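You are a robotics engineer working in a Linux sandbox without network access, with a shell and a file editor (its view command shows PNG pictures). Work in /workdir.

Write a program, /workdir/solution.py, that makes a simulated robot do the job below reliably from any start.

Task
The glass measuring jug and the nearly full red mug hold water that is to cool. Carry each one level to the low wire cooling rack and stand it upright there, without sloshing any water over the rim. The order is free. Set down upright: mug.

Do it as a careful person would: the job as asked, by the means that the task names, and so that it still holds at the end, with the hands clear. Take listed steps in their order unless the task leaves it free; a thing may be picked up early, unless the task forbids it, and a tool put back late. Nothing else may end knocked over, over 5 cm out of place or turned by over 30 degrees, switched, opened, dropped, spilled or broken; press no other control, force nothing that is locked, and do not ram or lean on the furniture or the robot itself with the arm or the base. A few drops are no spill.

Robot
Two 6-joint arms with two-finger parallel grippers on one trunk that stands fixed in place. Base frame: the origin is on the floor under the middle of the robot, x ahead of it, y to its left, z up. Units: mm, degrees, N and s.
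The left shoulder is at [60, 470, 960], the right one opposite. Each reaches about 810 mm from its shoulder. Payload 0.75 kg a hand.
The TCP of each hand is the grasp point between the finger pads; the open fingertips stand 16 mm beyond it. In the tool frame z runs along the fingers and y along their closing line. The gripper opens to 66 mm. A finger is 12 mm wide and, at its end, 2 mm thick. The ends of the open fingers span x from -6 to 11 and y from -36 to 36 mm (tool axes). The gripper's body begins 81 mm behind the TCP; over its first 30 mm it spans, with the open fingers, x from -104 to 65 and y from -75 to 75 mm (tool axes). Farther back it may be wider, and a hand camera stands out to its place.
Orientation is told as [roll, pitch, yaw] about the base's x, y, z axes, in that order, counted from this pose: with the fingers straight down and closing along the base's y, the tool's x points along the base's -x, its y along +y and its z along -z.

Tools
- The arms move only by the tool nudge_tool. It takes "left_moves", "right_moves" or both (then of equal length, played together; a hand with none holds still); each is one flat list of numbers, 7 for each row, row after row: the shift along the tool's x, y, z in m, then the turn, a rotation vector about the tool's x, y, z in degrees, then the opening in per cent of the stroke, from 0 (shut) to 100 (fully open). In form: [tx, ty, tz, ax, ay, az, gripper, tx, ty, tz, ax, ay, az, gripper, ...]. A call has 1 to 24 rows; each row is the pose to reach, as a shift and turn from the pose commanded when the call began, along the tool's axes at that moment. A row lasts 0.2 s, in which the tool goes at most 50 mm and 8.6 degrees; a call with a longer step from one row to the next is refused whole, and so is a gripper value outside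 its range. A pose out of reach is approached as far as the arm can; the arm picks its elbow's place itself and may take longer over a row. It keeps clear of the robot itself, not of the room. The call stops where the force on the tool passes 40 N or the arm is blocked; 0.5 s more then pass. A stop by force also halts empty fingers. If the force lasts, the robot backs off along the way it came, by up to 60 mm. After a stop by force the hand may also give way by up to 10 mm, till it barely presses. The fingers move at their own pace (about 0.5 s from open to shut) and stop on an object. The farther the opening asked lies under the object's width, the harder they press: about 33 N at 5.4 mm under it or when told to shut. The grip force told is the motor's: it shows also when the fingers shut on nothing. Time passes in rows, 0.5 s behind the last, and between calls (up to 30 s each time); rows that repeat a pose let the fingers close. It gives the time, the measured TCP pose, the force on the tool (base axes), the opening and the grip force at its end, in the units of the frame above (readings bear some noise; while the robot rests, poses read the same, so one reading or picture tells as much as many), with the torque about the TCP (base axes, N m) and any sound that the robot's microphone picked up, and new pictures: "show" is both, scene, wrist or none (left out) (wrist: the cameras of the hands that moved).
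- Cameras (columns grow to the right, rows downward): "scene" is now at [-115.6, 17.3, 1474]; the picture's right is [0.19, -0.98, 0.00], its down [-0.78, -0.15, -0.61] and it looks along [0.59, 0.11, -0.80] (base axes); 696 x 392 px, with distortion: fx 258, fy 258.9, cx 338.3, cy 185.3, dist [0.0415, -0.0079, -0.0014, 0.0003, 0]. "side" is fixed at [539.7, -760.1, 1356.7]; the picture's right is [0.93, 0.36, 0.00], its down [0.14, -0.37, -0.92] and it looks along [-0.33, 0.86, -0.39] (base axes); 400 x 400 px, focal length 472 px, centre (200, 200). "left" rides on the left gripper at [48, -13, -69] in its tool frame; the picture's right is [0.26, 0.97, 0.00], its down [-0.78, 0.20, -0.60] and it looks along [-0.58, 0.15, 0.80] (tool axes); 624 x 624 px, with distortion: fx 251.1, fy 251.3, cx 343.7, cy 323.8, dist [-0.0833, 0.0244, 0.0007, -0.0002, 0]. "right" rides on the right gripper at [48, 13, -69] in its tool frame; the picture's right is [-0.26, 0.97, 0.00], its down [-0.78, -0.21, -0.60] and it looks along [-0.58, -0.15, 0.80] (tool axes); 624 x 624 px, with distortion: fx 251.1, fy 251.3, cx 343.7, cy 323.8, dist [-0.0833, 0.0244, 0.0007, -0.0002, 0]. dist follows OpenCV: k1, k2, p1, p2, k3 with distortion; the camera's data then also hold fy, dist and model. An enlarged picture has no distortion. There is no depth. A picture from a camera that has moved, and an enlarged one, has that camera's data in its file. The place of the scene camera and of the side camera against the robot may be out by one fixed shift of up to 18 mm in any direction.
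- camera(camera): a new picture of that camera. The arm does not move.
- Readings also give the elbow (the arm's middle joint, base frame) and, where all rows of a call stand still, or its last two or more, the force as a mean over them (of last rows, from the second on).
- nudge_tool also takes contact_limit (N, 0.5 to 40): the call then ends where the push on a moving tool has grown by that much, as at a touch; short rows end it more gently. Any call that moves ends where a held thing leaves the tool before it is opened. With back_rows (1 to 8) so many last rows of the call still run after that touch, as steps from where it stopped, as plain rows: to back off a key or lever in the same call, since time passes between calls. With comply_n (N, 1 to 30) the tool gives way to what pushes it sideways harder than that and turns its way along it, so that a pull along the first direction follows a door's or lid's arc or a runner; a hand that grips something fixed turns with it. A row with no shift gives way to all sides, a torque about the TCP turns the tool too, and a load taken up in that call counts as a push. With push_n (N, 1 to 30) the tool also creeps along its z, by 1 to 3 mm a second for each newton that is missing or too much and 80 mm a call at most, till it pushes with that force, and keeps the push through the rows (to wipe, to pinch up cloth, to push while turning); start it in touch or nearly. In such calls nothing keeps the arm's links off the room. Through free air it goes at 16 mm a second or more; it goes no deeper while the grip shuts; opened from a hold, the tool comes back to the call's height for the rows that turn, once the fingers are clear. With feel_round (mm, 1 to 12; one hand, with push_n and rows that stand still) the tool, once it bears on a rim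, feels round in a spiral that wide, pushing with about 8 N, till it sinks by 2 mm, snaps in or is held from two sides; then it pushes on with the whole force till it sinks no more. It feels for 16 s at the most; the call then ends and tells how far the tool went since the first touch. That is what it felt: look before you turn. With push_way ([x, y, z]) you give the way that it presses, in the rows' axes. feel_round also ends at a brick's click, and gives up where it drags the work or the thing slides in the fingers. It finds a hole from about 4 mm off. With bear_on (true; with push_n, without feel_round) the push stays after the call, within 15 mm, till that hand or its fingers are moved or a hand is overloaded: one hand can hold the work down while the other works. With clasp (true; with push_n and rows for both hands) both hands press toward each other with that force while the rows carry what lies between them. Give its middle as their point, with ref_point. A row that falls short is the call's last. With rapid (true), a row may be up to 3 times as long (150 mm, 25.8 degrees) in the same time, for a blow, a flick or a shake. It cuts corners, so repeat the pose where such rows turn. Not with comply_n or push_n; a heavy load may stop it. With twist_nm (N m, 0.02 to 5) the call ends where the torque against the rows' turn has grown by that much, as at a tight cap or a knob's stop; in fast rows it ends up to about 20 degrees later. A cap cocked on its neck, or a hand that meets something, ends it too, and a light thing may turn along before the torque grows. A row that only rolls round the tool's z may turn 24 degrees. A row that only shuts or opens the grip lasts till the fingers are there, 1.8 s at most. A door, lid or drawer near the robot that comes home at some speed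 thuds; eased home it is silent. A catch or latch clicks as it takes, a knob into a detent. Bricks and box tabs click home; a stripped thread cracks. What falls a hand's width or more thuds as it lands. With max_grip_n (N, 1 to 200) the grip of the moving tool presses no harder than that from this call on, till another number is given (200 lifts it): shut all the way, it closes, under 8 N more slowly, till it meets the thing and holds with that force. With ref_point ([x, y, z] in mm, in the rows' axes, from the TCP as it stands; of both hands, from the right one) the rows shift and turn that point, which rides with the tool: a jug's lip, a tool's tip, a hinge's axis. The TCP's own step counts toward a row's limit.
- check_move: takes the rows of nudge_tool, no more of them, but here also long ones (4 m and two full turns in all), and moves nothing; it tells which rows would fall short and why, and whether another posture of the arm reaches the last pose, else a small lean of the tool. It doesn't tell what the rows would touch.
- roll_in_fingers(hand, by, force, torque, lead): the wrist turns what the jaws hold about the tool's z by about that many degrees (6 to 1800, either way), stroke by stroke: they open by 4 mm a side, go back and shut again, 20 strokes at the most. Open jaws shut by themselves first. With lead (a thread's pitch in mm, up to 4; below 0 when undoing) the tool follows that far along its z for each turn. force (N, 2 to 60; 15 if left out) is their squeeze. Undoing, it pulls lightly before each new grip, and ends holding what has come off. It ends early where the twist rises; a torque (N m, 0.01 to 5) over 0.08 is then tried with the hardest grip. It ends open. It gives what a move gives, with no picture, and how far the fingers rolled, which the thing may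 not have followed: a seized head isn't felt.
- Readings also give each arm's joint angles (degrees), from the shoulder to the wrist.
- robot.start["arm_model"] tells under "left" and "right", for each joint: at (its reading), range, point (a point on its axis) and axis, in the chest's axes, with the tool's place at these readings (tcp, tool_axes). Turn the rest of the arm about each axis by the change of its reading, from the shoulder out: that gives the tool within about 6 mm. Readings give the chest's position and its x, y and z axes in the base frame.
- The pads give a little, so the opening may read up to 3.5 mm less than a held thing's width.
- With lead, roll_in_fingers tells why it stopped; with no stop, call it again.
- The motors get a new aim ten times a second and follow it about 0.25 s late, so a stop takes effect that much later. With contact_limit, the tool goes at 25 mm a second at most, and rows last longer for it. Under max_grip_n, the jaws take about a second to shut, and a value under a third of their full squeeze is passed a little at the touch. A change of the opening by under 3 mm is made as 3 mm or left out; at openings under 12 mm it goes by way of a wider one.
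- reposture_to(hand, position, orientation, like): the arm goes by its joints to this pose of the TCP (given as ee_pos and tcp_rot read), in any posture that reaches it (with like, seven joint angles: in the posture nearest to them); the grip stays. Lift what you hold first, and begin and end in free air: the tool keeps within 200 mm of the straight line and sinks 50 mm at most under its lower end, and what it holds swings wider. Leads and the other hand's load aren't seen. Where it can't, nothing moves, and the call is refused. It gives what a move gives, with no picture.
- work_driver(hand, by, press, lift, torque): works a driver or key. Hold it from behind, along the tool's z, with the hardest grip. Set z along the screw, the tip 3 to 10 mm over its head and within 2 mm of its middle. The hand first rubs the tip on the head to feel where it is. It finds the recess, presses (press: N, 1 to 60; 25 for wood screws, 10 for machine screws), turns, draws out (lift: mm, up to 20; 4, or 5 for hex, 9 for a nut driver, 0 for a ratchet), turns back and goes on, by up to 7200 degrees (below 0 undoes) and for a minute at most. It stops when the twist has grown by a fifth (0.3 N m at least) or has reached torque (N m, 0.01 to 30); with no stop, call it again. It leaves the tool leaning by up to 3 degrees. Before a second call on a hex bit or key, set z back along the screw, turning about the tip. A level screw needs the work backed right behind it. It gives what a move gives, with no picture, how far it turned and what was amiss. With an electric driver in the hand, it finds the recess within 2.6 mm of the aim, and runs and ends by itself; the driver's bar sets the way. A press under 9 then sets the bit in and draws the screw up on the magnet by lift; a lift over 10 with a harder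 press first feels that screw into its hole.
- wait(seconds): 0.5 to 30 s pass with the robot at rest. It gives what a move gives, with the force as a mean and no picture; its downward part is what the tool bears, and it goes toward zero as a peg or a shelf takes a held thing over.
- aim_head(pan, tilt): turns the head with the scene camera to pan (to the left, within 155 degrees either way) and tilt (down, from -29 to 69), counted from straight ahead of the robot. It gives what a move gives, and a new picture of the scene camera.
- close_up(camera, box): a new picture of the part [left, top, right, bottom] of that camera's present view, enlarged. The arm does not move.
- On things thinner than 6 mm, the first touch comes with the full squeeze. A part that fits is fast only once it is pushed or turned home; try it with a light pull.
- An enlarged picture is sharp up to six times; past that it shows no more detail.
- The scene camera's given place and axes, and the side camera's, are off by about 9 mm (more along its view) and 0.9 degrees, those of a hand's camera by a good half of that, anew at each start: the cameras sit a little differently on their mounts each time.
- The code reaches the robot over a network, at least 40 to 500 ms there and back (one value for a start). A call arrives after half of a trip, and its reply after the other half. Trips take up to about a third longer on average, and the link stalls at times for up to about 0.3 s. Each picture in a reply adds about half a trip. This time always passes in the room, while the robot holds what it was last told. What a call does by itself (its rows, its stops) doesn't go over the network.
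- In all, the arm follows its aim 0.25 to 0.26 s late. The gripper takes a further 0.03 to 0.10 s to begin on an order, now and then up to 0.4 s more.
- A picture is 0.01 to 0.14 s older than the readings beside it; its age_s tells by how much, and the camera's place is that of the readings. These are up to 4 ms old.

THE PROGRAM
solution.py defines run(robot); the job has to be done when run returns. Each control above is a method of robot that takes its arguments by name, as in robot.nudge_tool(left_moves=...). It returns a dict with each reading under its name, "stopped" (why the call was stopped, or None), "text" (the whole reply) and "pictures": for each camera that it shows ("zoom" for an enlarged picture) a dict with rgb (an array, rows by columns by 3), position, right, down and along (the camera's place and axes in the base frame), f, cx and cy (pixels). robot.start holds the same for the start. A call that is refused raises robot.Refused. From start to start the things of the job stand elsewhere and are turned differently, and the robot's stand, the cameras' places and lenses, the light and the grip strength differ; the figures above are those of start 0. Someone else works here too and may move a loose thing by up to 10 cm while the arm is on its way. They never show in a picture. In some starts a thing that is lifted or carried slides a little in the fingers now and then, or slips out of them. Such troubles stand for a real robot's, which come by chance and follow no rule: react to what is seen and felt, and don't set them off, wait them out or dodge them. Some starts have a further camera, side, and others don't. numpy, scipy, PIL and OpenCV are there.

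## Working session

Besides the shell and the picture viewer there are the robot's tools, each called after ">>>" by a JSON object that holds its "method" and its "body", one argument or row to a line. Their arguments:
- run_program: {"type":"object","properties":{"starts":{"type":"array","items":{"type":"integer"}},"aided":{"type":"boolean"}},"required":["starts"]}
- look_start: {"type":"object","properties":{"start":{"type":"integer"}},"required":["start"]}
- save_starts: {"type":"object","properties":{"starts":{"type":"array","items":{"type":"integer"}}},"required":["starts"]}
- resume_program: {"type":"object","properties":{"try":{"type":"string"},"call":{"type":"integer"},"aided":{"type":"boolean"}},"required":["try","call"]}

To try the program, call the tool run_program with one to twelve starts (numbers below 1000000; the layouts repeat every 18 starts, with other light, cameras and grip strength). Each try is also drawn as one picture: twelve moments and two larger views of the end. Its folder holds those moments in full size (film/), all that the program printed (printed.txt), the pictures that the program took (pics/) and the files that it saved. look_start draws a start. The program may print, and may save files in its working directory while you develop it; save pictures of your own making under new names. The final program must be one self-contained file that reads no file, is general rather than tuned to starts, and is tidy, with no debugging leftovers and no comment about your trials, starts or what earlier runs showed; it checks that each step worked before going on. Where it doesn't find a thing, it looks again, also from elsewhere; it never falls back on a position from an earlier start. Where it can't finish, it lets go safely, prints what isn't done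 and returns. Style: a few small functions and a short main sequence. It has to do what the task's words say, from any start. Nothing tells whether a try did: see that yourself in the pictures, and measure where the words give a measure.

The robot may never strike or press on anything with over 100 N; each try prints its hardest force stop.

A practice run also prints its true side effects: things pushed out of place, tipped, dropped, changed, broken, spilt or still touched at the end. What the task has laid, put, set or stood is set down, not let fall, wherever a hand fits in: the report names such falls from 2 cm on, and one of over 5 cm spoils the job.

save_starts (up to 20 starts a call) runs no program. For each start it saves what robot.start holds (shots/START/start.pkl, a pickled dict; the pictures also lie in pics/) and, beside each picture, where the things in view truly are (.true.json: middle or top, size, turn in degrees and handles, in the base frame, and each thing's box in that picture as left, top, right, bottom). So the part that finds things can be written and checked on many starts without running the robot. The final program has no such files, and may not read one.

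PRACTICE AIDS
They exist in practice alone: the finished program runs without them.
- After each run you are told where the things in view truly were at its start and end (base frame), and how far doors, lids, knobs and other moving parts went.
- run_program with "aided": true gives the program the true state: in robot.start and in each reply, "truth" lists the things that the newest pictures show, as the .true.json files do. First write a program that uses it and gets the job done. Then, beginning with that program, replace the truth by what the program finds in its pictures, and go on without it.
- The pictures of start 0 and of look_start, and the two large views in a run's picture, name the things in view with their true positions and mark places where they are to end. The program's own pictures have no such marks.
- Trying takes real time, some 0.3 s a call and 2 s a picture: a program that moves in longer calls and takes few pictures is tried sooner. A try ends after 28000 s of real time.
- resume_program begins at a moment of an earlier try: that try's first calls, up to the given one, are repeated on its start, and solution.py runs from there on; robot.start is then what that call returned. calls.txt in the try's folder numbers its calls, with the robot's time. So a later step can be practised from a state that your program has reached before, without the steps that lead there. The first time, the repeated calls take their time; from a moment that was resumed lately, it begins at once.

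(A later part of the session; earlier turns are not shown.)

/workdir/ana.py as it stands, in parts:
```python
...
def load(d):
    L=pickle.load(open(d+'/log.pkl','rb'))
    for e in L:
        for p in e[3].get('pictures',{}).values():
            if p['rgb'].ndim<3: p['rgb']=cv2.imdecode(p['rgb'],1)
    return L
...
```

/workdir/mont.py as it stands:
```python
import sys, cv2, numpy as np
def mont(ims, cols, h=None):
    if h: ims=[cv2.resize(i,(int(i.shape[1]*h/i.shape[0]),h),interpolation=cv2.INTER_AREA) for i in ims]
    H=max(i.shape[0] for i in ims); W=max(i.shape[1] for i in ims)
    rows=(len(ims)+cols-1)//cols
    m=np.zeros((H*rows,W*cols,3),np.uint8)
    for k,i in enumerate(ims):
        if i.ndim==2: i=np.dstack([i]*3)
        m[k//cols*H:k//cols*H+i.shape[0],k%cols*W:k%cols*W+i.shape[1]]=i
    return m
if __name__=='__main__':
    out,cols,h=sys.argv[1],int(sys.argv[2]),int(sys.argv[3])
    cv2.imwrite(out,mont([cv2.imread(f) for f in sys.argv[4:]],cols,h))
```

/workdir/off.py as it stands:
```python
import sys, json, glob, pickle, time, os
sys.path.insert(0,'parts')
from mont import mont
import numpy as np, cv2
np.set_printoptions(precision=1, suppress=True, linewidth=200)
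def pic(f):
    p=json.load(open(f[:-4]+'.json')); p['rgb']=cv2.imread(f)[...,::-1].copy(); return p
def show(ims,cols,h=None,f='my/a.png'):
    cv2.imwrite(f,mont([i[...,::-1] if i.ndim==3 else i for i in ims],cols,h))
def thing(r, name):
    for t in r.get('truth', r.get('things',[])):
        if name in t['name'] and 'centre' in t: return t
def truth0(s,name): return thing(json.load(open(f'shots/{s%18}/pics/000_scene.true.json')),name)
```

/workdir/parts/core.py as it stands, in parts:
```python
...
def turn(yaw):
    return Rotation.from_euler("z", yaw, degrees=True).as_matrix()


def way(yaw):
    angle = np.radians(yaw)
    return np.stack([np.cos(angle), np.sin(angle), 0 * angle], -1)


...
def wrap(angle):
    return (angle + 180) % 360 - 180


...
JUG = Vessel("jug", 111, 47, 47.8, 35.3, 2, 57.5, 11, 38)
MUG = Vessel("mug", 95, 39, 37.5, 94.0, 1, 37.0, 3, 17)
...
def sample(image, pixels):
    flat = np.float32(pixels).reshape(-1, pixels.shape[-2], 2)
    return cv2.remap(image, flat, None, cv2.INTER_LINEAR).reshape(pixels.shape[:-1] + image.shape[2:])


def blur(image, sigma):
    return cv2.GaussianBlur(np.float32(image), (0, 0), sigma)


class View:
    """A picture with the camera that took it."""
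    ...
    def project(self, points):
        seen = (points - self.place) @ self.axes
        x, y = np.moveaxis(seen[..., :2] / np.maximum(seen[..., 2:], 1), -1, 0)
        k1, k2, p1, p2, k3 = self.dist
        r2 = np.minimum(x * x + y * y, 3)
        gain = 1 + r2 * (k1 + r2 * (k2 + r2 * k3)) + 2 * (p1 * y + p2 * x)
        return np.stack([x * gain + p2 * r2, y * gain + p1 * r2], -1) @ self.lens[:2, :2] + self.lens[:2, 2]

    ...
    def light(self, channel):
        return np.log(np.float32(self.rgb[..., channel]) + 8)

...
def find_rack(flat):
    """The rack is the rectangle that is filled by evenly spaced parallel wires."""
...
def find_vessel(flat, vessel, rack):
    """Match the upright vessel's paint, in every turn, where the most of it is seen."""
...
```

>>> {"method": "run_program", "body": {
  "starts": [0,1,2,3,4,5,6,7,8,9,10,11],
  "aided": true
}}

```text
start 0: the program ran to its end; ended at 28 s after 25 calls; force stops 0; side effects: none; picture: runs/008_start0/film.png
truly, at the start (base frame, mm): glass measuring jug middle [439.0, 465.0, 965.0], turned 78.0 degrees; cooling rack top [429.0, 82.0, 928.0], turned -94.0 degrees; mug middle [408.0, -295.0, 957.0], turned 147.0 degrees; cooling rack middle [429.0, 82.0, 919.0], turned -94.0 degrees
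truly, at the end (base frame, mm): glass measuring jug middle [439.0, 465.0, 965.0], turned 78.0 degrees; cooling rack top [429.0, 82.0, 928.0], turned -94.0 degrees; mug middle [408.0, -295.0, 957.0], turned 147.0 degrees

start 1: the program ran to its end; ended at 28 s after 25 calls; force stops 0; side effects: none; picture: runs/008_start1/film.png
truly, at the start (base frame, mm): glass measuring jug middle [365.0, 503.0, 965.0], turned 108.0 degrees; cooling rack top [374.0, 133.0, 928.0], turned -85.0 degrees; mug middle [440.0, -171.0, 957.0], turned -123.0 degrees; cooling rack middle [374.0, 133.0, 919.0], turned -85.0 degrees; near left burner knob middle [621.0, -569.0, 926.0], turned to 0.0 degrees (shut 0.0, open 200.0); milk pan middle [710.0, -365.0, 973.0], turned 45.0 degrees
truly, at the end (base frame, mm): glass measuring jug middle [365.0, 503.0, 965.0], turned 108.0 degrees; cooling rack top [374.0, 133.0, 928.0], turned -85.0 degrees; mug middle [440.0, -171.0, 957.0], turned -123.0 degrees; near left burner knob middle [621.0, -569.0, 926.0], turned to 0.0 degrees (shut 0.0, open 200.0); clear bowl cover middle [710.0, 641.0, 1142.0], turned -90.0 degrees; stand mixer whisk middle [710.0, 647.0, 1314.0], turned to 0.0 degrees (shut 0.0, open 360.0)
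truly, parts that move: near left burner knob turns from 0 (shut) to 200 (open) degrees: 0 at the start, 0 to 0 on the way, 0 at the end; stand mixer whisk turns from 0 (shut) to 360 (open) degrees: 0 at the start, 0 to 0 on the way, 0 at the end

start 2: the program ran to its end; ended at 37 s after 25 calls; force stops 0; side effects: none; picture: runs/008_start2/film.png
truly, at the start (base frame, mm): glass measuring jug middle [373.0, 383.0, 965.0], turned -104.0 degrees; cooling rack top [436.0, -29.0, 928.0], turned 103.0 degrees; mug middle [524.0, -373.0, 957.0], turned 170.0 degrees; cooling rack middle [436.0, -29.0, 919.0], turned 103.0 degrees
truly, at the end (base frame, mm): glass measuring jug middle [373.0, 383.0, 965.0], turned -104.0 degrees; cooling rack top [436.0, -29.0, 928.0], turned 103.0 degrees; mug middle [524.0, -373.0, 957.0], turned 170.0 degrees

start 3: the program ran to its end; ended at 37 s after 25 calls; force stops 0; side effects: none; picture: runs/008_start3/film.png
truly, at the start (base frame, mm): glass measuring jug middle [392.0, 449.0, 965.0], turned 135.0 degrees; cooling rack top [403.0, 30.0, 928.0], turned -87.0 degrees; mug middle [467.0, -265.0, 957.0], turned -5.0 degrees; cooling rack middle [403.0, 30.0, 919.0], turned -87.0 degrees
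truly, at the end (base frame, mm): glass measuring jug middle [392.0, 449.0, 965.0], turned 135.0 degrees; cooling rack top [403.0, 30.0, 928.0], turned -87.0 degrees; mug middle [467.0, -265.0, 957.0], turned -5.0 degrees; clear bowl cover middle [710.0, 591.0, 1142.0], turned -90.0 degrees; near left burner knob middle [621.0, -619.0, 926.0], turned to 0.0 degrees (shut 0.0, open 200.0); stand mixer whisk middle [710.0, 597.0, 1314.0], turned to 0.0 degrees (shut 0.0, open 360.0)
truly, parts that move: stand mixer whisk turns from 0 (shut) to 360 (open) degrees: 0 at the start, 0 to 0 on the way, 0 at the end; near left burner knob turns from 0 (shut) to 200 (open) degrees: 0 at the start, 0 to 0 on the way, 0 at the end

start 4: the program ran to its end; ended at 33 s after 25 calls; force stops 0; side effects: none; picture: runs/008_start4/film.png
truly, at the start (base frame, mm): glass measuring jug middle [480.0, 365.0, 965.0], turned 160.0 degrees; cooling rack top [450.0, 0.0, 928.0], turned -90.0 degrees; mug middle [370.0, -313.0, 957.0], turned -171.0 degrees; cooling rack middle [450.0, 0.0, 919.0], turned -90.0 degrees
truly, at the end (base frame, mm): glass measuring jug middle [480.0, 365.0, 965.0], turned 160.0 degrees; cooling rack top [450.0, 0.0, 928.0], turned -90.0 degrees; mug middle [370.0, -313.0, 957.0], turned -171.0 degrees

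start 5: the program ran to its end; ended at 28 s after 25 calls; force stops 0; side effects: none; picture: runs/008_start5/film.png
truly, at the start (base frame, mm): glass measuring jug middle [429.0, 334.0, 965.0], turned 162.0 degrees; cooling rack top [392.0, 9.0, 928.0], turned -95.0 degrees; mug middle [449.0, -438.0, 957.0], turned -159.0 degrees; cooling rack middle [392.0, 9.0, 919.0], turned -95.0 degrees
truly, at the end (base frame, mm): glass measuring jug middle [429.0, 334.0, 965.0], turned 162.0 degrees; cooling rack top [392.0, 9.0, 928.0], turned -95.0 degrees; mug middle [449.0, -438.0, 957.0], turned -159.0 degrees; clear bowl cover middle [710.0, 541.0, 1142.0], turned -90.0 degrees; stand mixer whisk middle [710.0, 547.0, 1314.0], turned to 0.0 degrees (shut 0.0, open 360.0); near left burner knob middle [621.0, -669.0, 926.0], turned to 0.0 degrees (shut 0.0, open 200.0)
truly, parts that move: stand mixer whisk turns from 0 (shut) to 360 (open) degrees: 0 at the start, 0 to 0 on the way, 0 at the end; stand mixer speed dial turns from 0 (shut) to 180 (open) degrees: 0 at the start, 0 to 0 on the way, 0 at the end; near left burner knob turns from 0 (shut) to 200 (open) degrees: 0 at the start, 0 to 0 on the way, 0 at the end

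start 6: the program ran to its end; ended at 37 s after 25 calls; force stops 0; side effects: none; picture: runs/008_start6/film.png
truly, at the start (base frame, mm): glass measuring jug middle [390.0, 424.0, 965.0], turned 9.0 degrees; cooling rack top [469.0, 24.0, 928.0], turned 93.0 degrees; mug middle [408.0, -329.0, 957.0], turned -89.0 degrees; cooling rack middle [469.0, 24.0, 919.0], turned 93.0 degrees
truly, at the end (base frame, mm): glass measuring jug middle [390.0, 424.0, 965.0], turned 9.0 degrees; cooling rack top [469.0, 24.0, 928.0], turned 93.0 degrees; mug middle [408.0, -329.0, 957.0], turned -89.0 degrees

start 7: the program ran to its end; ended at 29 s after 25 calls; force stops 0; side effects: none; picture: runs/008_start7/film.png
truly, at the start (base frame, mm): glass measuring jug middle [458.0, 317.0, 965.0], turned 63.0 degrees; cooling rack top [453.0, -72.0, 928.0], turned -99.0 degrees; mug middle [523.0, -404.0, 957.0], turned 74.0 degrees; cooling rack middle [453.0, -72.0, 919.0], turned -99.0 degrees; stand mixer plug middle [640.0, 828.0, 1090.0], turned 0.0 degrees; stand mixer speed dial middle [705.0, 662.0, 1080.0], turned to 0.0 degrees (shut 0.0, open 180.0)
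truly, at the end (base frame, mm): glass measuring jug middle [458.0, 317.0, 965.0], turned 63.0 degrees; cooling rack top [453.0, -72.0, 928.0], turned -99.0 degrees; mug middle [523.0, -404.0, 957.0], turned 74.0 degrees
truly, parts that move: stand mixer speed dial turns from 0 (shut) to 180 (open) degrees: 0 at the start, 0 to 0 on the way, 0 at the end

start 8: the program ran to its end; ended at 30 s after 25 calls; force stops 0; side effects: none; picture: runs/008_start8/film.png
truly, at the start (base frame, mm): glass measuring jug middle [517.0, 370.0, 965.0], turned 90.0 degrees; cooling rack top [435.0, 34.0, 928.0], turned -77.0 degrees; mug middle [511.0, -264.0, 957.0], turned -92.0 degrees; cooling rack middle [435.0, 34.0, 919.0], turned -77.0 degrees
truly, at the end (base frame, mm): glass measuring jug middle [517.0, 370.0, 965.0], turned 90.0 degrees; cooling rack top [435.0, 34.0, 928.0], turned -77.0 degrees; mug middle [511.0, -264.0, 957.0], turned -92.0 degrees

start 9: the program ran to its end; ended at 32 s after 25 calls; force stops 0; side effects: none; picture: runs/008_start9/film.png
truly, at the start (base frame, mm): glass measuring jug middle [432.0, 469.0, 965.0], turned 163.0 degrees; cooling rack top [445.0, 116.0, 928.0], turned 97.0 degrees; mug middle [521.0, -227.0, 957.0], turned -16.0 degrees; cooling rack middle [445.0, 116.0, 919.0], turned 97.0 degrees
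truly, at the end (base frame, mm): glass measuring jug middle [432.0, 469.0, 965.0], turned 163.0 degrees; cooling rack top [445.0, 116.0, 928.0], turned 97.0 degrees; mug middle [521.0, -227.0, 957.0], turned -16.0 degrees

start 10: the program ran to its end; ended at 31 s after 25 calls; force stops 0; side effects: none; picture: runs/008_start10/film.png
truly, at the start (base frame, mm): glass measuring jug middle [446.0, 437.0, 965.0], turned 74.0 degrees; cooling rack top [400.0, 50.0, 928.0], turned -90.0 degrees; mug middle [490.0, -307.0, 957.0], turned -84.0 degrees; cooling rack middle [400.0, 50.0, 919.0], turned -90.0 degrees
truly, at the end (base frame, mm): glass measuring jug middle [446.0, 437.0, 965.0], turned 74.0 degrees; cooling rack top [400.0, 50.0, 928.0], turned -90.0 degrees; mug middle [490.0, -307.0, 957.0], turned -84.0 degrees; clear bowl cover middle [710.0, 591.0, 1142.0], turned -90.0 degrees; stand mixer whisk middle [710.0, 597.0, 1314.0], turned to 0.0 degrees (shut 0.0, open 360.0); near left burner knob middle [621.0, -619.0, 926.0], turned to 0.0 degrees (shut 0.0, open 200.0)
truly, parts that move: near left burner knob turns from 0 (shut) to 200 (open) degrees: 0 at the start, 0 to 0 on the way, 0 at the end; stand mixer whisk turns from 0 (shut) to 360 (open) degrees: 0 at the start, 0 to 0 on the way, 0 at the end

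start 11: the program ran to its end; ended at 28 s after 25 calls; force stops 0; side effects: none; picture: runs/008_start11/film.png
truly, at the start (base frame, mm): glass measuring jug middle [446.0, 316.0, 965.0], turned 82.0 degrees; cooling rack top [394.0, -42.0, 928.0], turned -74.0 degrees; mug middle [311.0, -346.0, 957.0], turned -86.0 degrees; cooling rack middle [394.0, -42.0, 919.0], turned -74.0 degrees
truly, at the end (base frame, mm): glass measuring jug middle [446.0, 316.0, 965.0], turned 82.0 degrees; cooling rack top [394.0, -42.0, 928.0], turned -74.0 degrees; mug middle [311.0, -346.0, 957.0], turned -86.0 degrees; stand mixer speed dial middle [655.0, 712.0, 1080.0], turned to 0.0 degrees (shut 0.0, open 180.0); clear bowl cover middle [710.0, 491.0, 1142.0], turned -90.0 degrees; stand mixer whisk middle [710.0, 497.0, 1314.0], turned to 0.0 degrees (shut 0.0, open 360.0); milk pan middle [710.0, -515.0, 973.0], turned 45.0 degrees
truly, parts that move: stand mixer speed dial turns from 0 (shut) to 180 (open) degrees: 0 at the start, 0 to 0 on the way, 0 at the end; stand mixer whisk turns from 0 (shut) to 360 (open) degrees: 0 at the start, 0 to 0 on the way, 0 at the end
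```

>>> {"method": "run_program", "body": {
  "starts": [12,13,14,15,16,17,19,22,24,26],
  "aided": true
}}

```text
start 12: the program ran to its end; ended at 41 s after 25 calls; force stops 0; side effects: none; picture: runs/009_start12/film.png
truly, at the start (base frame, mm): glass measuring jug middle [398.0, 459.0, 965.0], turned -13.0 degrees; cooling rack top [397.0, -25.0, 928.0], turned 85.0 degrees; mug middle [363.0, -299.0, 957.0], turned 9.0 degrees; cooling rack middle [397.0, -25.0, 919.0], turned 85.0 degrees
truly, at the end (base frame, mm): glass measuring jug middle [398.0, 459.0, 965.0], turned -13.0 degrees; cooling rack top [397.0, -25.0, 928.0], turned 85.0 degrees; mug middle [363.0, -299.0, 957.0], turned 9.0 degrees; clear bowl cover middle [710.0, 541.0, 1142.0], turned -90.0 degrees; stand mixer whisk middle [710.0, 547.0, 1314.0], turned to 0.0 degrees (shut 0.0, open 360.0); stand mixer speed dial middle [655.0, 762.0, 1080.0], turned to 0.0 degrees (shut 0.0, open 180.0); near left burner knob middle [621.0, -669.0, 926.0], turned to 0.0 degrees (shut 0.0, open 200.0)
truly, parts that move: stand mixer whisk turns from 0 (shut) to 360 (open) degrees: 0 at the start, 0 to 0 on the way, 0 at the end; stand mixer speed dial turns from 0 (shut) to 180 (open) degrees: 0 at the start, 0 to 0 on the way, 0 at the end; near left burner knob turns from 0 (shut) to 200 (open) degrees: 0 at the start, 0 to 0 on the way, 0 at the end

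start 13: the program ran to its end; ended at 32 s after 25 calls; force stops 0; side effects: none; picture: runs/009_start13/film.png
truly, at the start (base frame, mm): glass measuring jug middle [425.0, 399.0, 965.0], turned 107.0 degrees; cooling rack top [383.0, 66.0, 928.0], turned 97.0 degrees; mug middle [310.0, -273.0, 957.0], turned -56.0 degrees; cooling rack middle [383.0, 66.0, 919.0], turned 97.0 degrees
truly, at the end (base frame, mm): glass measuring jug middle [425.0, 399.0, 965.0], turned 107.0 degrees; cooling rack top [383.0, 66.0, 928.0], turned 97.0 degrees; mug middle [310.0, -273.0, 957.0], turned -56.0 degrees; clear bowl cover middle [710.0, 591.0, 1142.0], turned -90.0 degrees; stand mixer whisk middle [710.0, 597.0, 1314.0], turned to 0.0 degrees (shut 0.0, open 360.0); near left burner knob middle [621.0, -619.0, 926.0], turned to 0.0 degrees (shut 0.0, open 200.0)
truly, parts that move: stand mixer whisk turns from 0 (shut) to 360 (open) degrees: 0 at the start, 0 to 0 on the way, 0 at the end; near left burner knob turns from 0 (shut) to 200 (open) degrees: 0 at the start, 0 to 0 on the way, 0 at the end

start 14: the program ran to its end; ended at 36 s after 25 calls; force stops 0; side effects: none; picture: runs/009_start14/film.png
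truly, at the start (base frame, mm): glass measuring jug middle [437.0, 417.0, 965.0], turned 34.0 degrees; cooling rack top [450.0, 50.0, 928.0], turned -90.0 degrees; mug middle [388.0, -315.0, 957.0], turned -174.0 degrees; cooling rack middle [450.0, 50.0, 919.0], turned -90.0 degrees
truly, at the end (base frame, mm): glass measuring jug middle [437.0, 417.0, 965.0], turned 34.0 degrees; cooling rack top [450.0, 50.0, 928.0], turned -90.0 degrees; mug middle [388.0, -315.0, 957.0], turned -174.0 degrees

start 15: the program ran to its end; ended at 29 s after 25 calls; force stops 0; side effects: none; picture: runs/009_start15/film.png
truly, at the start (base frame, mm): glass measuring jug middle [457.0, 381.0, 965.0], turned -123.0 degrees; cooling rack top [450.0, 50.0, 928.0], turned -90.0 degrees; mug middle [417.0, -279.0, 957.0], turned -69.0 degrees; cooling rack middle [450.0, 50.0, 919.0], turned -90.0 degrees
truly, at the end (base frame, mm): glass measuring jug middle [457.0, 381.0, 965.0], turned -123.0 degrees; cooling rack top [450.0, 50.0, 928.0], turned -90.0 degrees; mug middle [417.0, -279.0, 957.0], turned -69.0 degrees

start 16: the program ran to its end; ended at 24 s after 25 calls; force stops 0; side effects: none; picture: runs/009_start16/film.png
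truly, at the start (base frame, mm): glass measuring jug middle [350.0, 535.0, 965.0], turned -78.0 degrees; cooling rack top [400.0, 140.0, 928.0], turned 73.0 degrees; mug middle [308.0, -159.0, 957.0], turned 175.0 degrees; cooling rack middle [400.0, 140.0, 919.0], turned 73.0 degrees; near left burner knob middle [621.0, -569.0, 926.0], turned to 0.0 degrees (shut 0.0, open 200.0); milk pan middle [710.0, -365.0, 973.0], turned 45.0 degrees
truly, at the end (base frame, mm): glass measuring jug middle [350.0, 535.0, 965.0], turned -78.0 degrees; cooling rack top [400.0, 140.0, 928.0], turned 73.0 degrees; mug middle [308.0, -159.0, 957.0], turned 175.0 degrees; near left burner knob middle [621.0, -569.0, 926.0], turned to 0.0 degrees (shut 0.0, open 200.0); clear bowl cover middle [710.0, 641.0, 1142.0], turned -90.0 degrees; stand mixer whisk middle [710.0, 647.0, 1314.0], turned to 0.0 degrees (shut 0.0, open 360.0)
truly, parts that move: near left burner knob turns from 0 (shut) to 200 (open) degrees: 0 at the start, 0 to 0 on the way, 0 at the end; stand mixer whisk turns from 0 (shut) to 360 (open) degrees: 0 at the start, 0 to 0 on the way, 0 at the end

start 17: the program ran to its end; ended at 35 s after 25 calls; force stops 0; side effects: none; picture: runs/009_start17/film.png
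truly, at the start (base frame, mm): glass measuring jug middle [550.0, 345.0, 965.0], turned -111.0 degrees; cooling rack top [468.0, -15.0, 928.0], turned -92.0 degrees; mug middle [455.0, -329.0, 957.0], turned 27.0 degrees; cooling rack middle [468.0, -15.0, 919.0], turned -92.0 degrees
truly, at the end (base frame, mm): glass measuring jug middle [550.0, 345.0, 965.0], turned -111.0 degrees; cooling rack top [468.0, -15.0, 928.0], turned -92.0 degrees; mug middle [455.0, -329.0, 957.0], turned 27.0 degrees

start 19: the program ran to its end; ended at 27 s after 25 calls; force stops 0; side effects: none; picture: runs/009_start19/film.png
truly, at the start (base frame, mm): glass measuring jug middle [365.0, 503.0, 965.0], turned 108.0 degrees; cooling rack top [374.0, 133.0, 928.0], turned -85.0 degrees; mug middle [440.0, -171.0, 957.0], turned -123.0 degrees; cooling rack middle [374.0, 133.0, 919.0], turned -85.0 degrees; near left burner knob middle [621.0, -569.0, 926.0], turned to 0.0 degrees (shut 0.0, open 200.0); milk pan middle [710.0, -365.0, 973.0], turned 45.0 degrees
truly, at the end (base frame, mm): glass measuring jug middle [365.0, 503.0, 965.0], turned 108.0 degrees; cooling rack top [374.0, 133.0, 928.0], turned -85.0 degrees; mug middle [440.0, -171.0, 957.0], turned -123.0 degrees; near left burner knob middle [621.0, -569.0, 926.0], turned to 0.0 degrees (shut 0.0, open 200.0); clear bowl cover middle [710.0, 641.0, 1142.0], turned -90.0 degrees; stand mixer whisk middle [710.0, 647.0, 1314.0], turned to 0.0 degrees (shut 0.0, open 360.0)
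truly, parts that move: near left burner knob turns from 0 (shut) to 200 (open) degrees: 0 at the start, 0 to 0 on the way, 0 at the end; stand mixer whisk turns from 0 (shut) to 360 (open) degrees: 0 at the start, 0 to 0 on the way, 0 at the end

start 22: the program ran to its end; ended at 38 s after 25 calls; force stops 0; side effects: none; picture: runs/009_start22/film.png
truly, at the start (base frame, mm): glass measuring jug middle [480.0, 365.0, 965.0], turned 160.0 degrees; cooling rack top [450.0, 0.0, 928.0], turned -90.0 degrees; mug middle [370.0, -313.0, 957.0], turned -171.0 degrees; cooling rack middle [450.0, 0.0, 919.0], turned -90.0 degrees
truly, at the end (base frame, mm): glass measuring jug middle [480.0, 365.0, 965.0], turned 160.0 degrees; cooling rack top [450.0, 0.0, 928.0], turned -90.0 degrees; mug middle [370.0, -313.0, 957.0], turned -171.0 degrees

start 24: the program ran to its end; ended at 36 s after 25 calls; force stops 0; side effects: none; picture: runs/009_start24/film.png
truly, at the start (base frame, mm): glass measuring jug middle [390.0, 424.0, 965.0], turned 9.0 degrees; cooling rack top [469.0, 24.0, 928.0], turned 93.0 degrees; mug middle [408.0, -329.0, 957.0], turned -89.0 degrees; cooling rack middle [469.0, 24.0, 919.0], turned 93.0 degrees
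truly, at the end (base frame, mm): glass measuring jug middle [390.0, 424.0, 965.0], turned 9.0 degrees; cooling rack top [469.0, 24.0, 928.0], turned 93.0 degrees; mug middle [408.0, -329.0, 957.0], turned -89.0 degrees

start 26: the program ran to its end; ended at 26 s after 25 calls; force stops 0; side effects: none; picture: runs/009_start26/film.png
truly, at the start (base frame, mm): glass measuring jug middle [517.0, 370.0, 965.0], turned 90.0 degrees; cooling rack top [435.0, 34.0, 928.0], turned -77.0 degrees; mug middle [511.0, -264.0, 957.0], turned -92.0 degrees; cooling rack middle [435.0, 34.0, 919.0], turned -77.0 degrees
truly, at the end (base frame, mm): glass measuring jug middle [517.0, 370.0, 965.0], turned 90.0 degrees; cooling rack top [435.0, 34.0, 928.0], turned -77.0 degrees; mug middle [511.0, -264.0, 957.0], turned -92.0 degrees
```

```bash
cd /workdir && cat > t_flat.py <<'EOF'
from off import *
from core import *
def flats():
    for d in sorted(glob.glob('runs/00[89]_start*'),key=lambda d:int(d.split('start')[1])):
        s=int(d.split('start')[1]); L=[]
        for cam,dd,tr in pickle.load(open(d+'/flats.pkl','rb')):
            v=View.__new__(View); v.__dict__.update(dd); L.append(v)
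        yield s,L
if __name__=='__main__':
  for s,L in flats():
   for k in map(int,sys.argv[1:]):
    flat=L[k]
    t0=time.time(); rack,sh=find_rack(flat); t=truth0(s,'rack')
    o=[s,k,'rack',(rack.foot-t['centre'])[:2].round(),round(wrap(2*(rack.yaw-t['yaw']))/2),round(sh,2)]
    for v,off in ((JUG,20),(MUG,-19)):
        sp,l=find_vessel(flat,v,rack); t=truth0(s,v.name)
        o+=[v.name,(sp.foot-t['centre']-off*way(t['yaw']))[:2].round(),round(wrap(sp.yaw-t['yaw'])),round(l,2)]
    print(*o,round(time.time()-t0,1))
EOF
python3 t_flat.py 0; python3 -c "
from t_flat import *
F=dict(flats())
show([F[s][0].rgb for s in (1,6,11,12,14,16,19,24)],2,360)
"
```

```text
0 0 rack [-11.  -4.] -1 0.78 jug [  3. -12.] 0 0.66 mug [ -7. -11.] 9 0.98 1.6
1 0 rack [-24.  18.] 1 0.89 jug [-24.  -5.] 0 0.69 mug [-15.  19.] -3 0.95 1.4
2 0 rack [-12.  -4.] -1 0.88 jug [-5.  7.] 2 0.55 mug [-4.  0.] -38 0.98 2.0
3 0 rack [-16.   5.] -1 0.84 jug [ 1. 11.] -3 0.62 mug [-4. -7.] 161 0.98 2.0
4 0 rack [-11.  18.] 1 0.79 jug [-3. 12.] -4 0.63 mug [ 7. 17.] -3 0.97 2.1
5 0 rack [-10.  25.] 0 0.87 jug [-0. 11.] -6 0.62 mug [-1. 23.] -3 0.96 1.9
6 0 rack [   2. -192.] 87 0.61 jug [ 18. 102.] 177 0.44 mug [ 21. -12.] 5 0.97 1.9
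7 0 rack [-2. -1.] 0 0.83 jug [ -2. -18.] 3 0.66 mug [10. -5.] 4 0.96 1.8
8 0 rack [-18.  17.] 1 0.85 jug [-23.  14.] 0 0.69 mug [-5. 23.] 2 0.96 2.0
9 0 rack [-14. -22.] 0 0.88 jug [ -8. -23.] -1 0.63 mug [ -2. -10.] 166 0.98 2.1
10 0 rack [-6.  2.] -1 0.85 jug [  8. -12.] -2 0.67 mug [-8. -0.] 0 0.96 1.9
11 0 rack [-12.  -6.] -1 0.78 jug [ -4. -11.] 2 0.66 mug [10. -5.] 2 0.78 2.1
12 0 rack [-26.  -7.] -1 0.89 jug [13. 15.] 1 0.5 mug [-4. -6.] 135 0.96 2.0
13 0 rack [ 6. 14.] 0 0.95 jug [17. 28.] 1 0.61 mug [17.  6.] -154 0.79 2.0
14 0 rack [-39.  18.] 1 0.73 jug [ 1. 31.] 2 0.37 mug [-19.  23.] -6 0.97 2.1
15 0 rack [-5. 15.] 1 0.75 jug [ 1. 11.] 3 0.63 mug [8. 3.] 3 0.98 1.9
16 0 rack [16.  2.] 0 0.9 jug [26. 14.] 0 0.7 mug [22. 15.] -1 0.97 2.0
17 0 rack [-24.  20.] 0 0.85 jug [-66. -33.] 63 0.53 mug [-7.  2.] 3 0.95 1.4
19 0 rack [-28.   7.] 0 0.85 jug [-18. -10.] 0 0.66 mug [-20.   6.] -3 0.95 1.4
22 0 rack [ 1. 20.] 0 0.83 jug [22. 18.] -4 0.64 mug [10. 17.] -3 0.97 1.6
24 0 rack [  1. -74.] 88 0.6 jug [ -1. 109.] 177 0.45 mug [15. -8.] 5 0.97 1.9
26 0 rack [-5. -3.] 0 0.86 jug [  1. -13.] 0 0.67 mug [-1.  6.] 2 0.96 1.9
```

View /workdir/my/a.png

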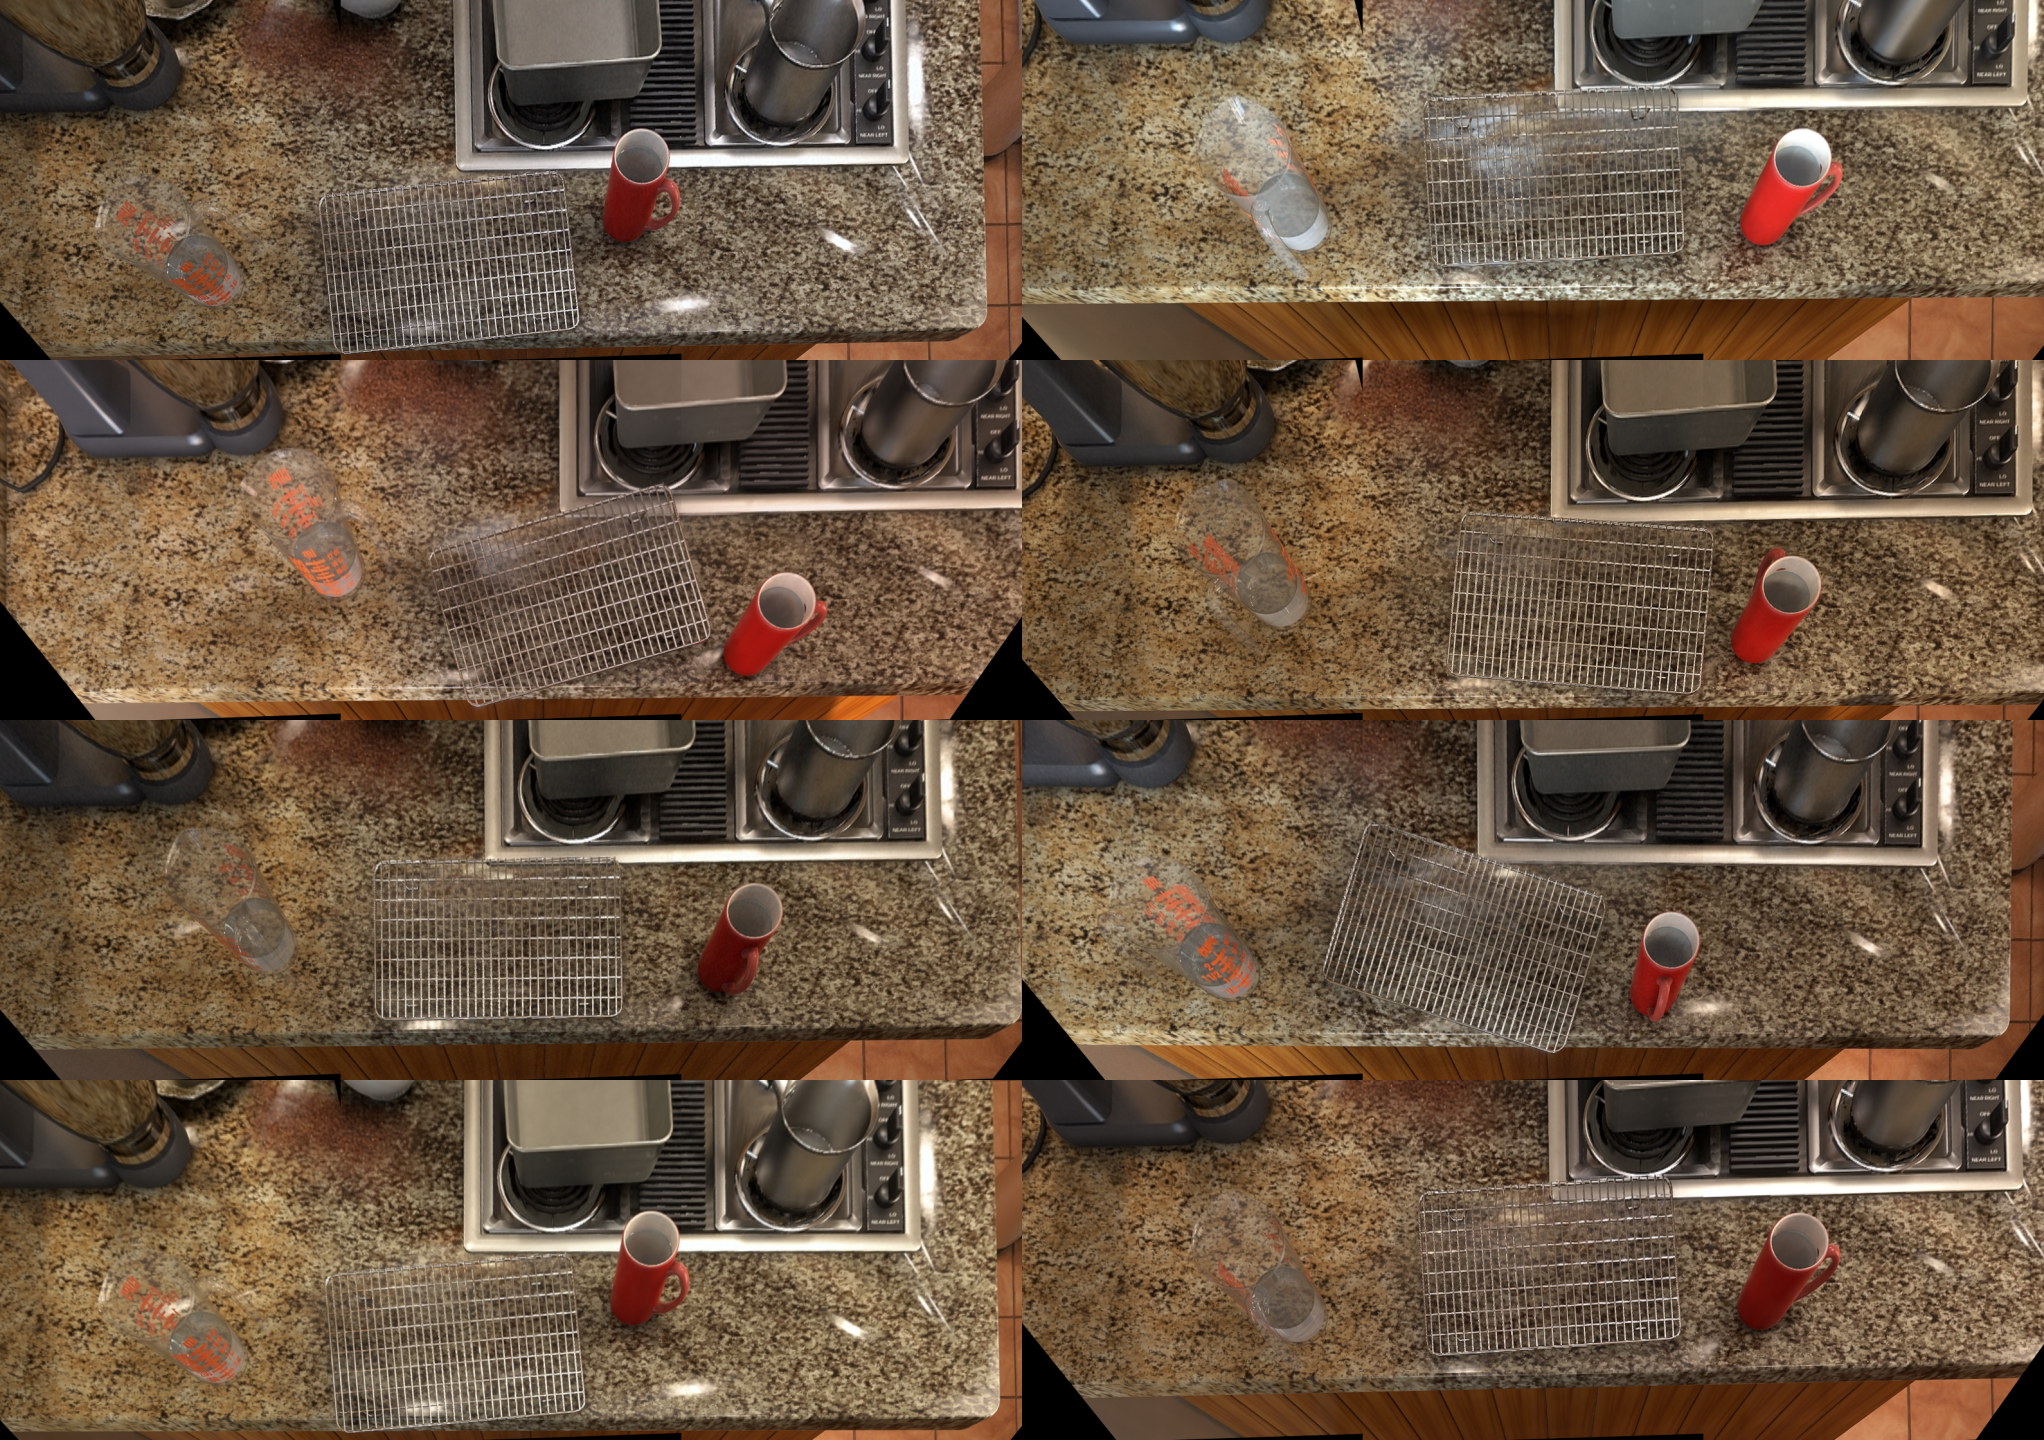

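```bash
cd /workdir && python3 -c "
from t_flat import *
F=dict(flats())
show([F[s][k].rgb for s in (6,14,17) for k in (3,4)]+[F[17][0].rgb,F[13][0].rgb],2,330)
"
```

```text
(no output)
```

View /workdir/my/a.png

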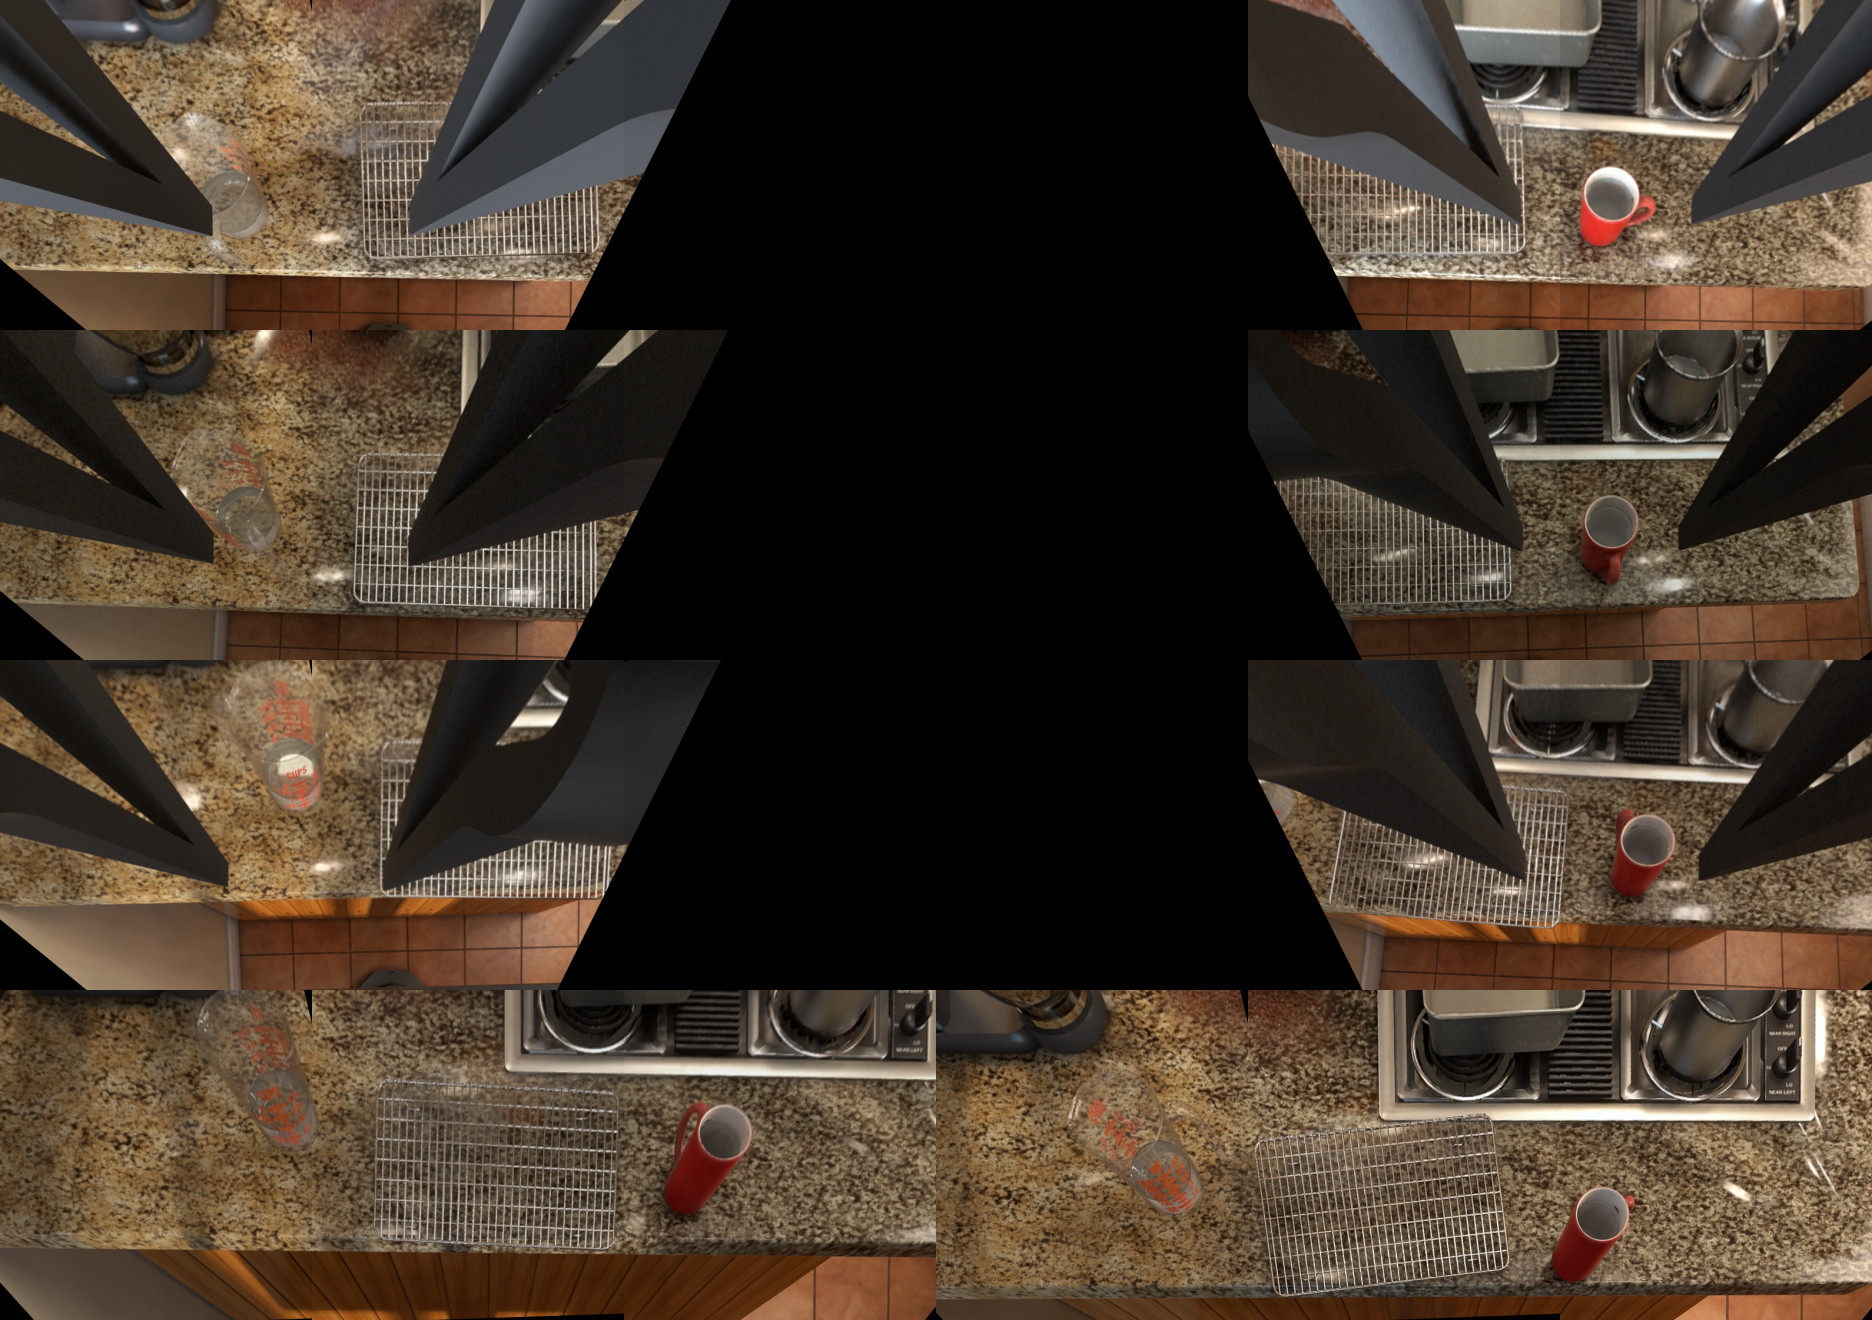

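```bash
cd /workdir && cat > t2.py <<'EOF'
from t_flat import *
# spectrum of the rack in its own frame
acc=[]
for s,L in flats():
    flat=L[0]; t=truth0(s,'rack'); rack,sh=find_rack(flat)
    c=rack.foot if sh>0.7 else np.array(t['centre'])
    yaw=rack.yaw if sh>0.7 else t['yaw']
    a,b=np.mgrid[-220:220:1.,-150:150:1.]
    P=np.dstack([a,b,a*0])@turn(yaw).T+[c[0],c[1],928]
    fine=np.clip(flat.light(2)-blur(flat.light(2),5),-.4,.4)
    im=sample(fine,flat.project(P))
    A=np.abs(np.fft.rfft(im.mean(1),8192))/440; B=np.abs(np.fft.rfft(im.mean(0),8192))/300; f=np.fft.rfftfreq(8192)
    def pk(S,lo,hi):
        m=(f>1/hi)&(f<1/lo); return f"{1/f[m][S[m].argmax()]:.2f}:{S[m].max():.3f}"
    print(s,pk(A,11,14),pk(A,5.5,7),'|',pk(B,22,28),pk(B,11,14),pk(B,7.5,9))
EOF
python3 t2.py
```

```text
0 12.49:0.052 6.24:0.034 | 24.17:0.004 11.01:0.010 8.03:0.017
1 12.06:0.066 6.04:0.050 | 26.01:0.007 13.52:0.005 7.75:0.014
2 12.53:0.063 6.26:0.041 | 24.02:0.004 11.01:0.020 8.11:0.016
3 12.68:0.071 6.35:0.038 | 27.58:0.007 11.06:0.034 8.29:0.021
4 12.34:0.053 6.17:0.037 | 25.13:0.005 11.01:0.010 8.02:0.017
5 12.26:0.077 6.14:0.048 | 26.60:0.005 13.00:0.009 7.89:0.021
6 12.45:0.033 6.22:0.023 | 25.92:0.005 11.01:0.019 8.21:0.018
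7 12.28:0.083 6.15:0.042 | 27.58:0.008 11.01:0.015 8.05:0.018
8 12.34:0.044 6.17:0.034 | 26.68:0.004 11.01:0.008 7.95:0.020
9 12.23:0.055 6.12:0.041 | 26.01:0.006 13.68:0.006 7.86:0.019
10 12.28:0.078 6.15:0.046 | 24.82:0.006 11.43:0.006 7.88:0.014
11 12.41:0.054 6.21:0.028 | 23.27:0.003 13.13:0.006 7.89:0.004
12 12.47:0.060 6.24:0.045 | 22.82:0.004 11.01:0.007 8.09:0.004
13 12.76:0.067 6.38:0.048 | 22.63:0.005 11.13:0.019 8.33:0.010
14 12.10:0.061 6.06:0.035 | 22.02:0.007 11.38:0.008 7.72:0.019
15 12.55:0.045 6.29:0.033 | 22.02:0.005 11.01:0.022 8.12:0.017
16 12.47:0.075 6.24:0.052 | 27.04:0.003 13.43:0.004 7.84:0.005
17 12.90:0.068 6.46:0.038 | 26.86:0.006 11.18:0.018 8.40:0.012
19 12.17:0.070 6.10:0.044 | 26.17:0.006 13.52:0.006 7.75:0.015
22 12.45:0.054 6.23:0.038 | 25.28:0.005 11.01:0.008 8.26:0.006
24 12.53:0.039 6.26:0.025 | 25.44:0.007 13.98:0.006 7.98:0.007
26 12.15:0.062 6.08:0.038 | 26.17:0.007 13.74:0.006 7.82:0.023
```

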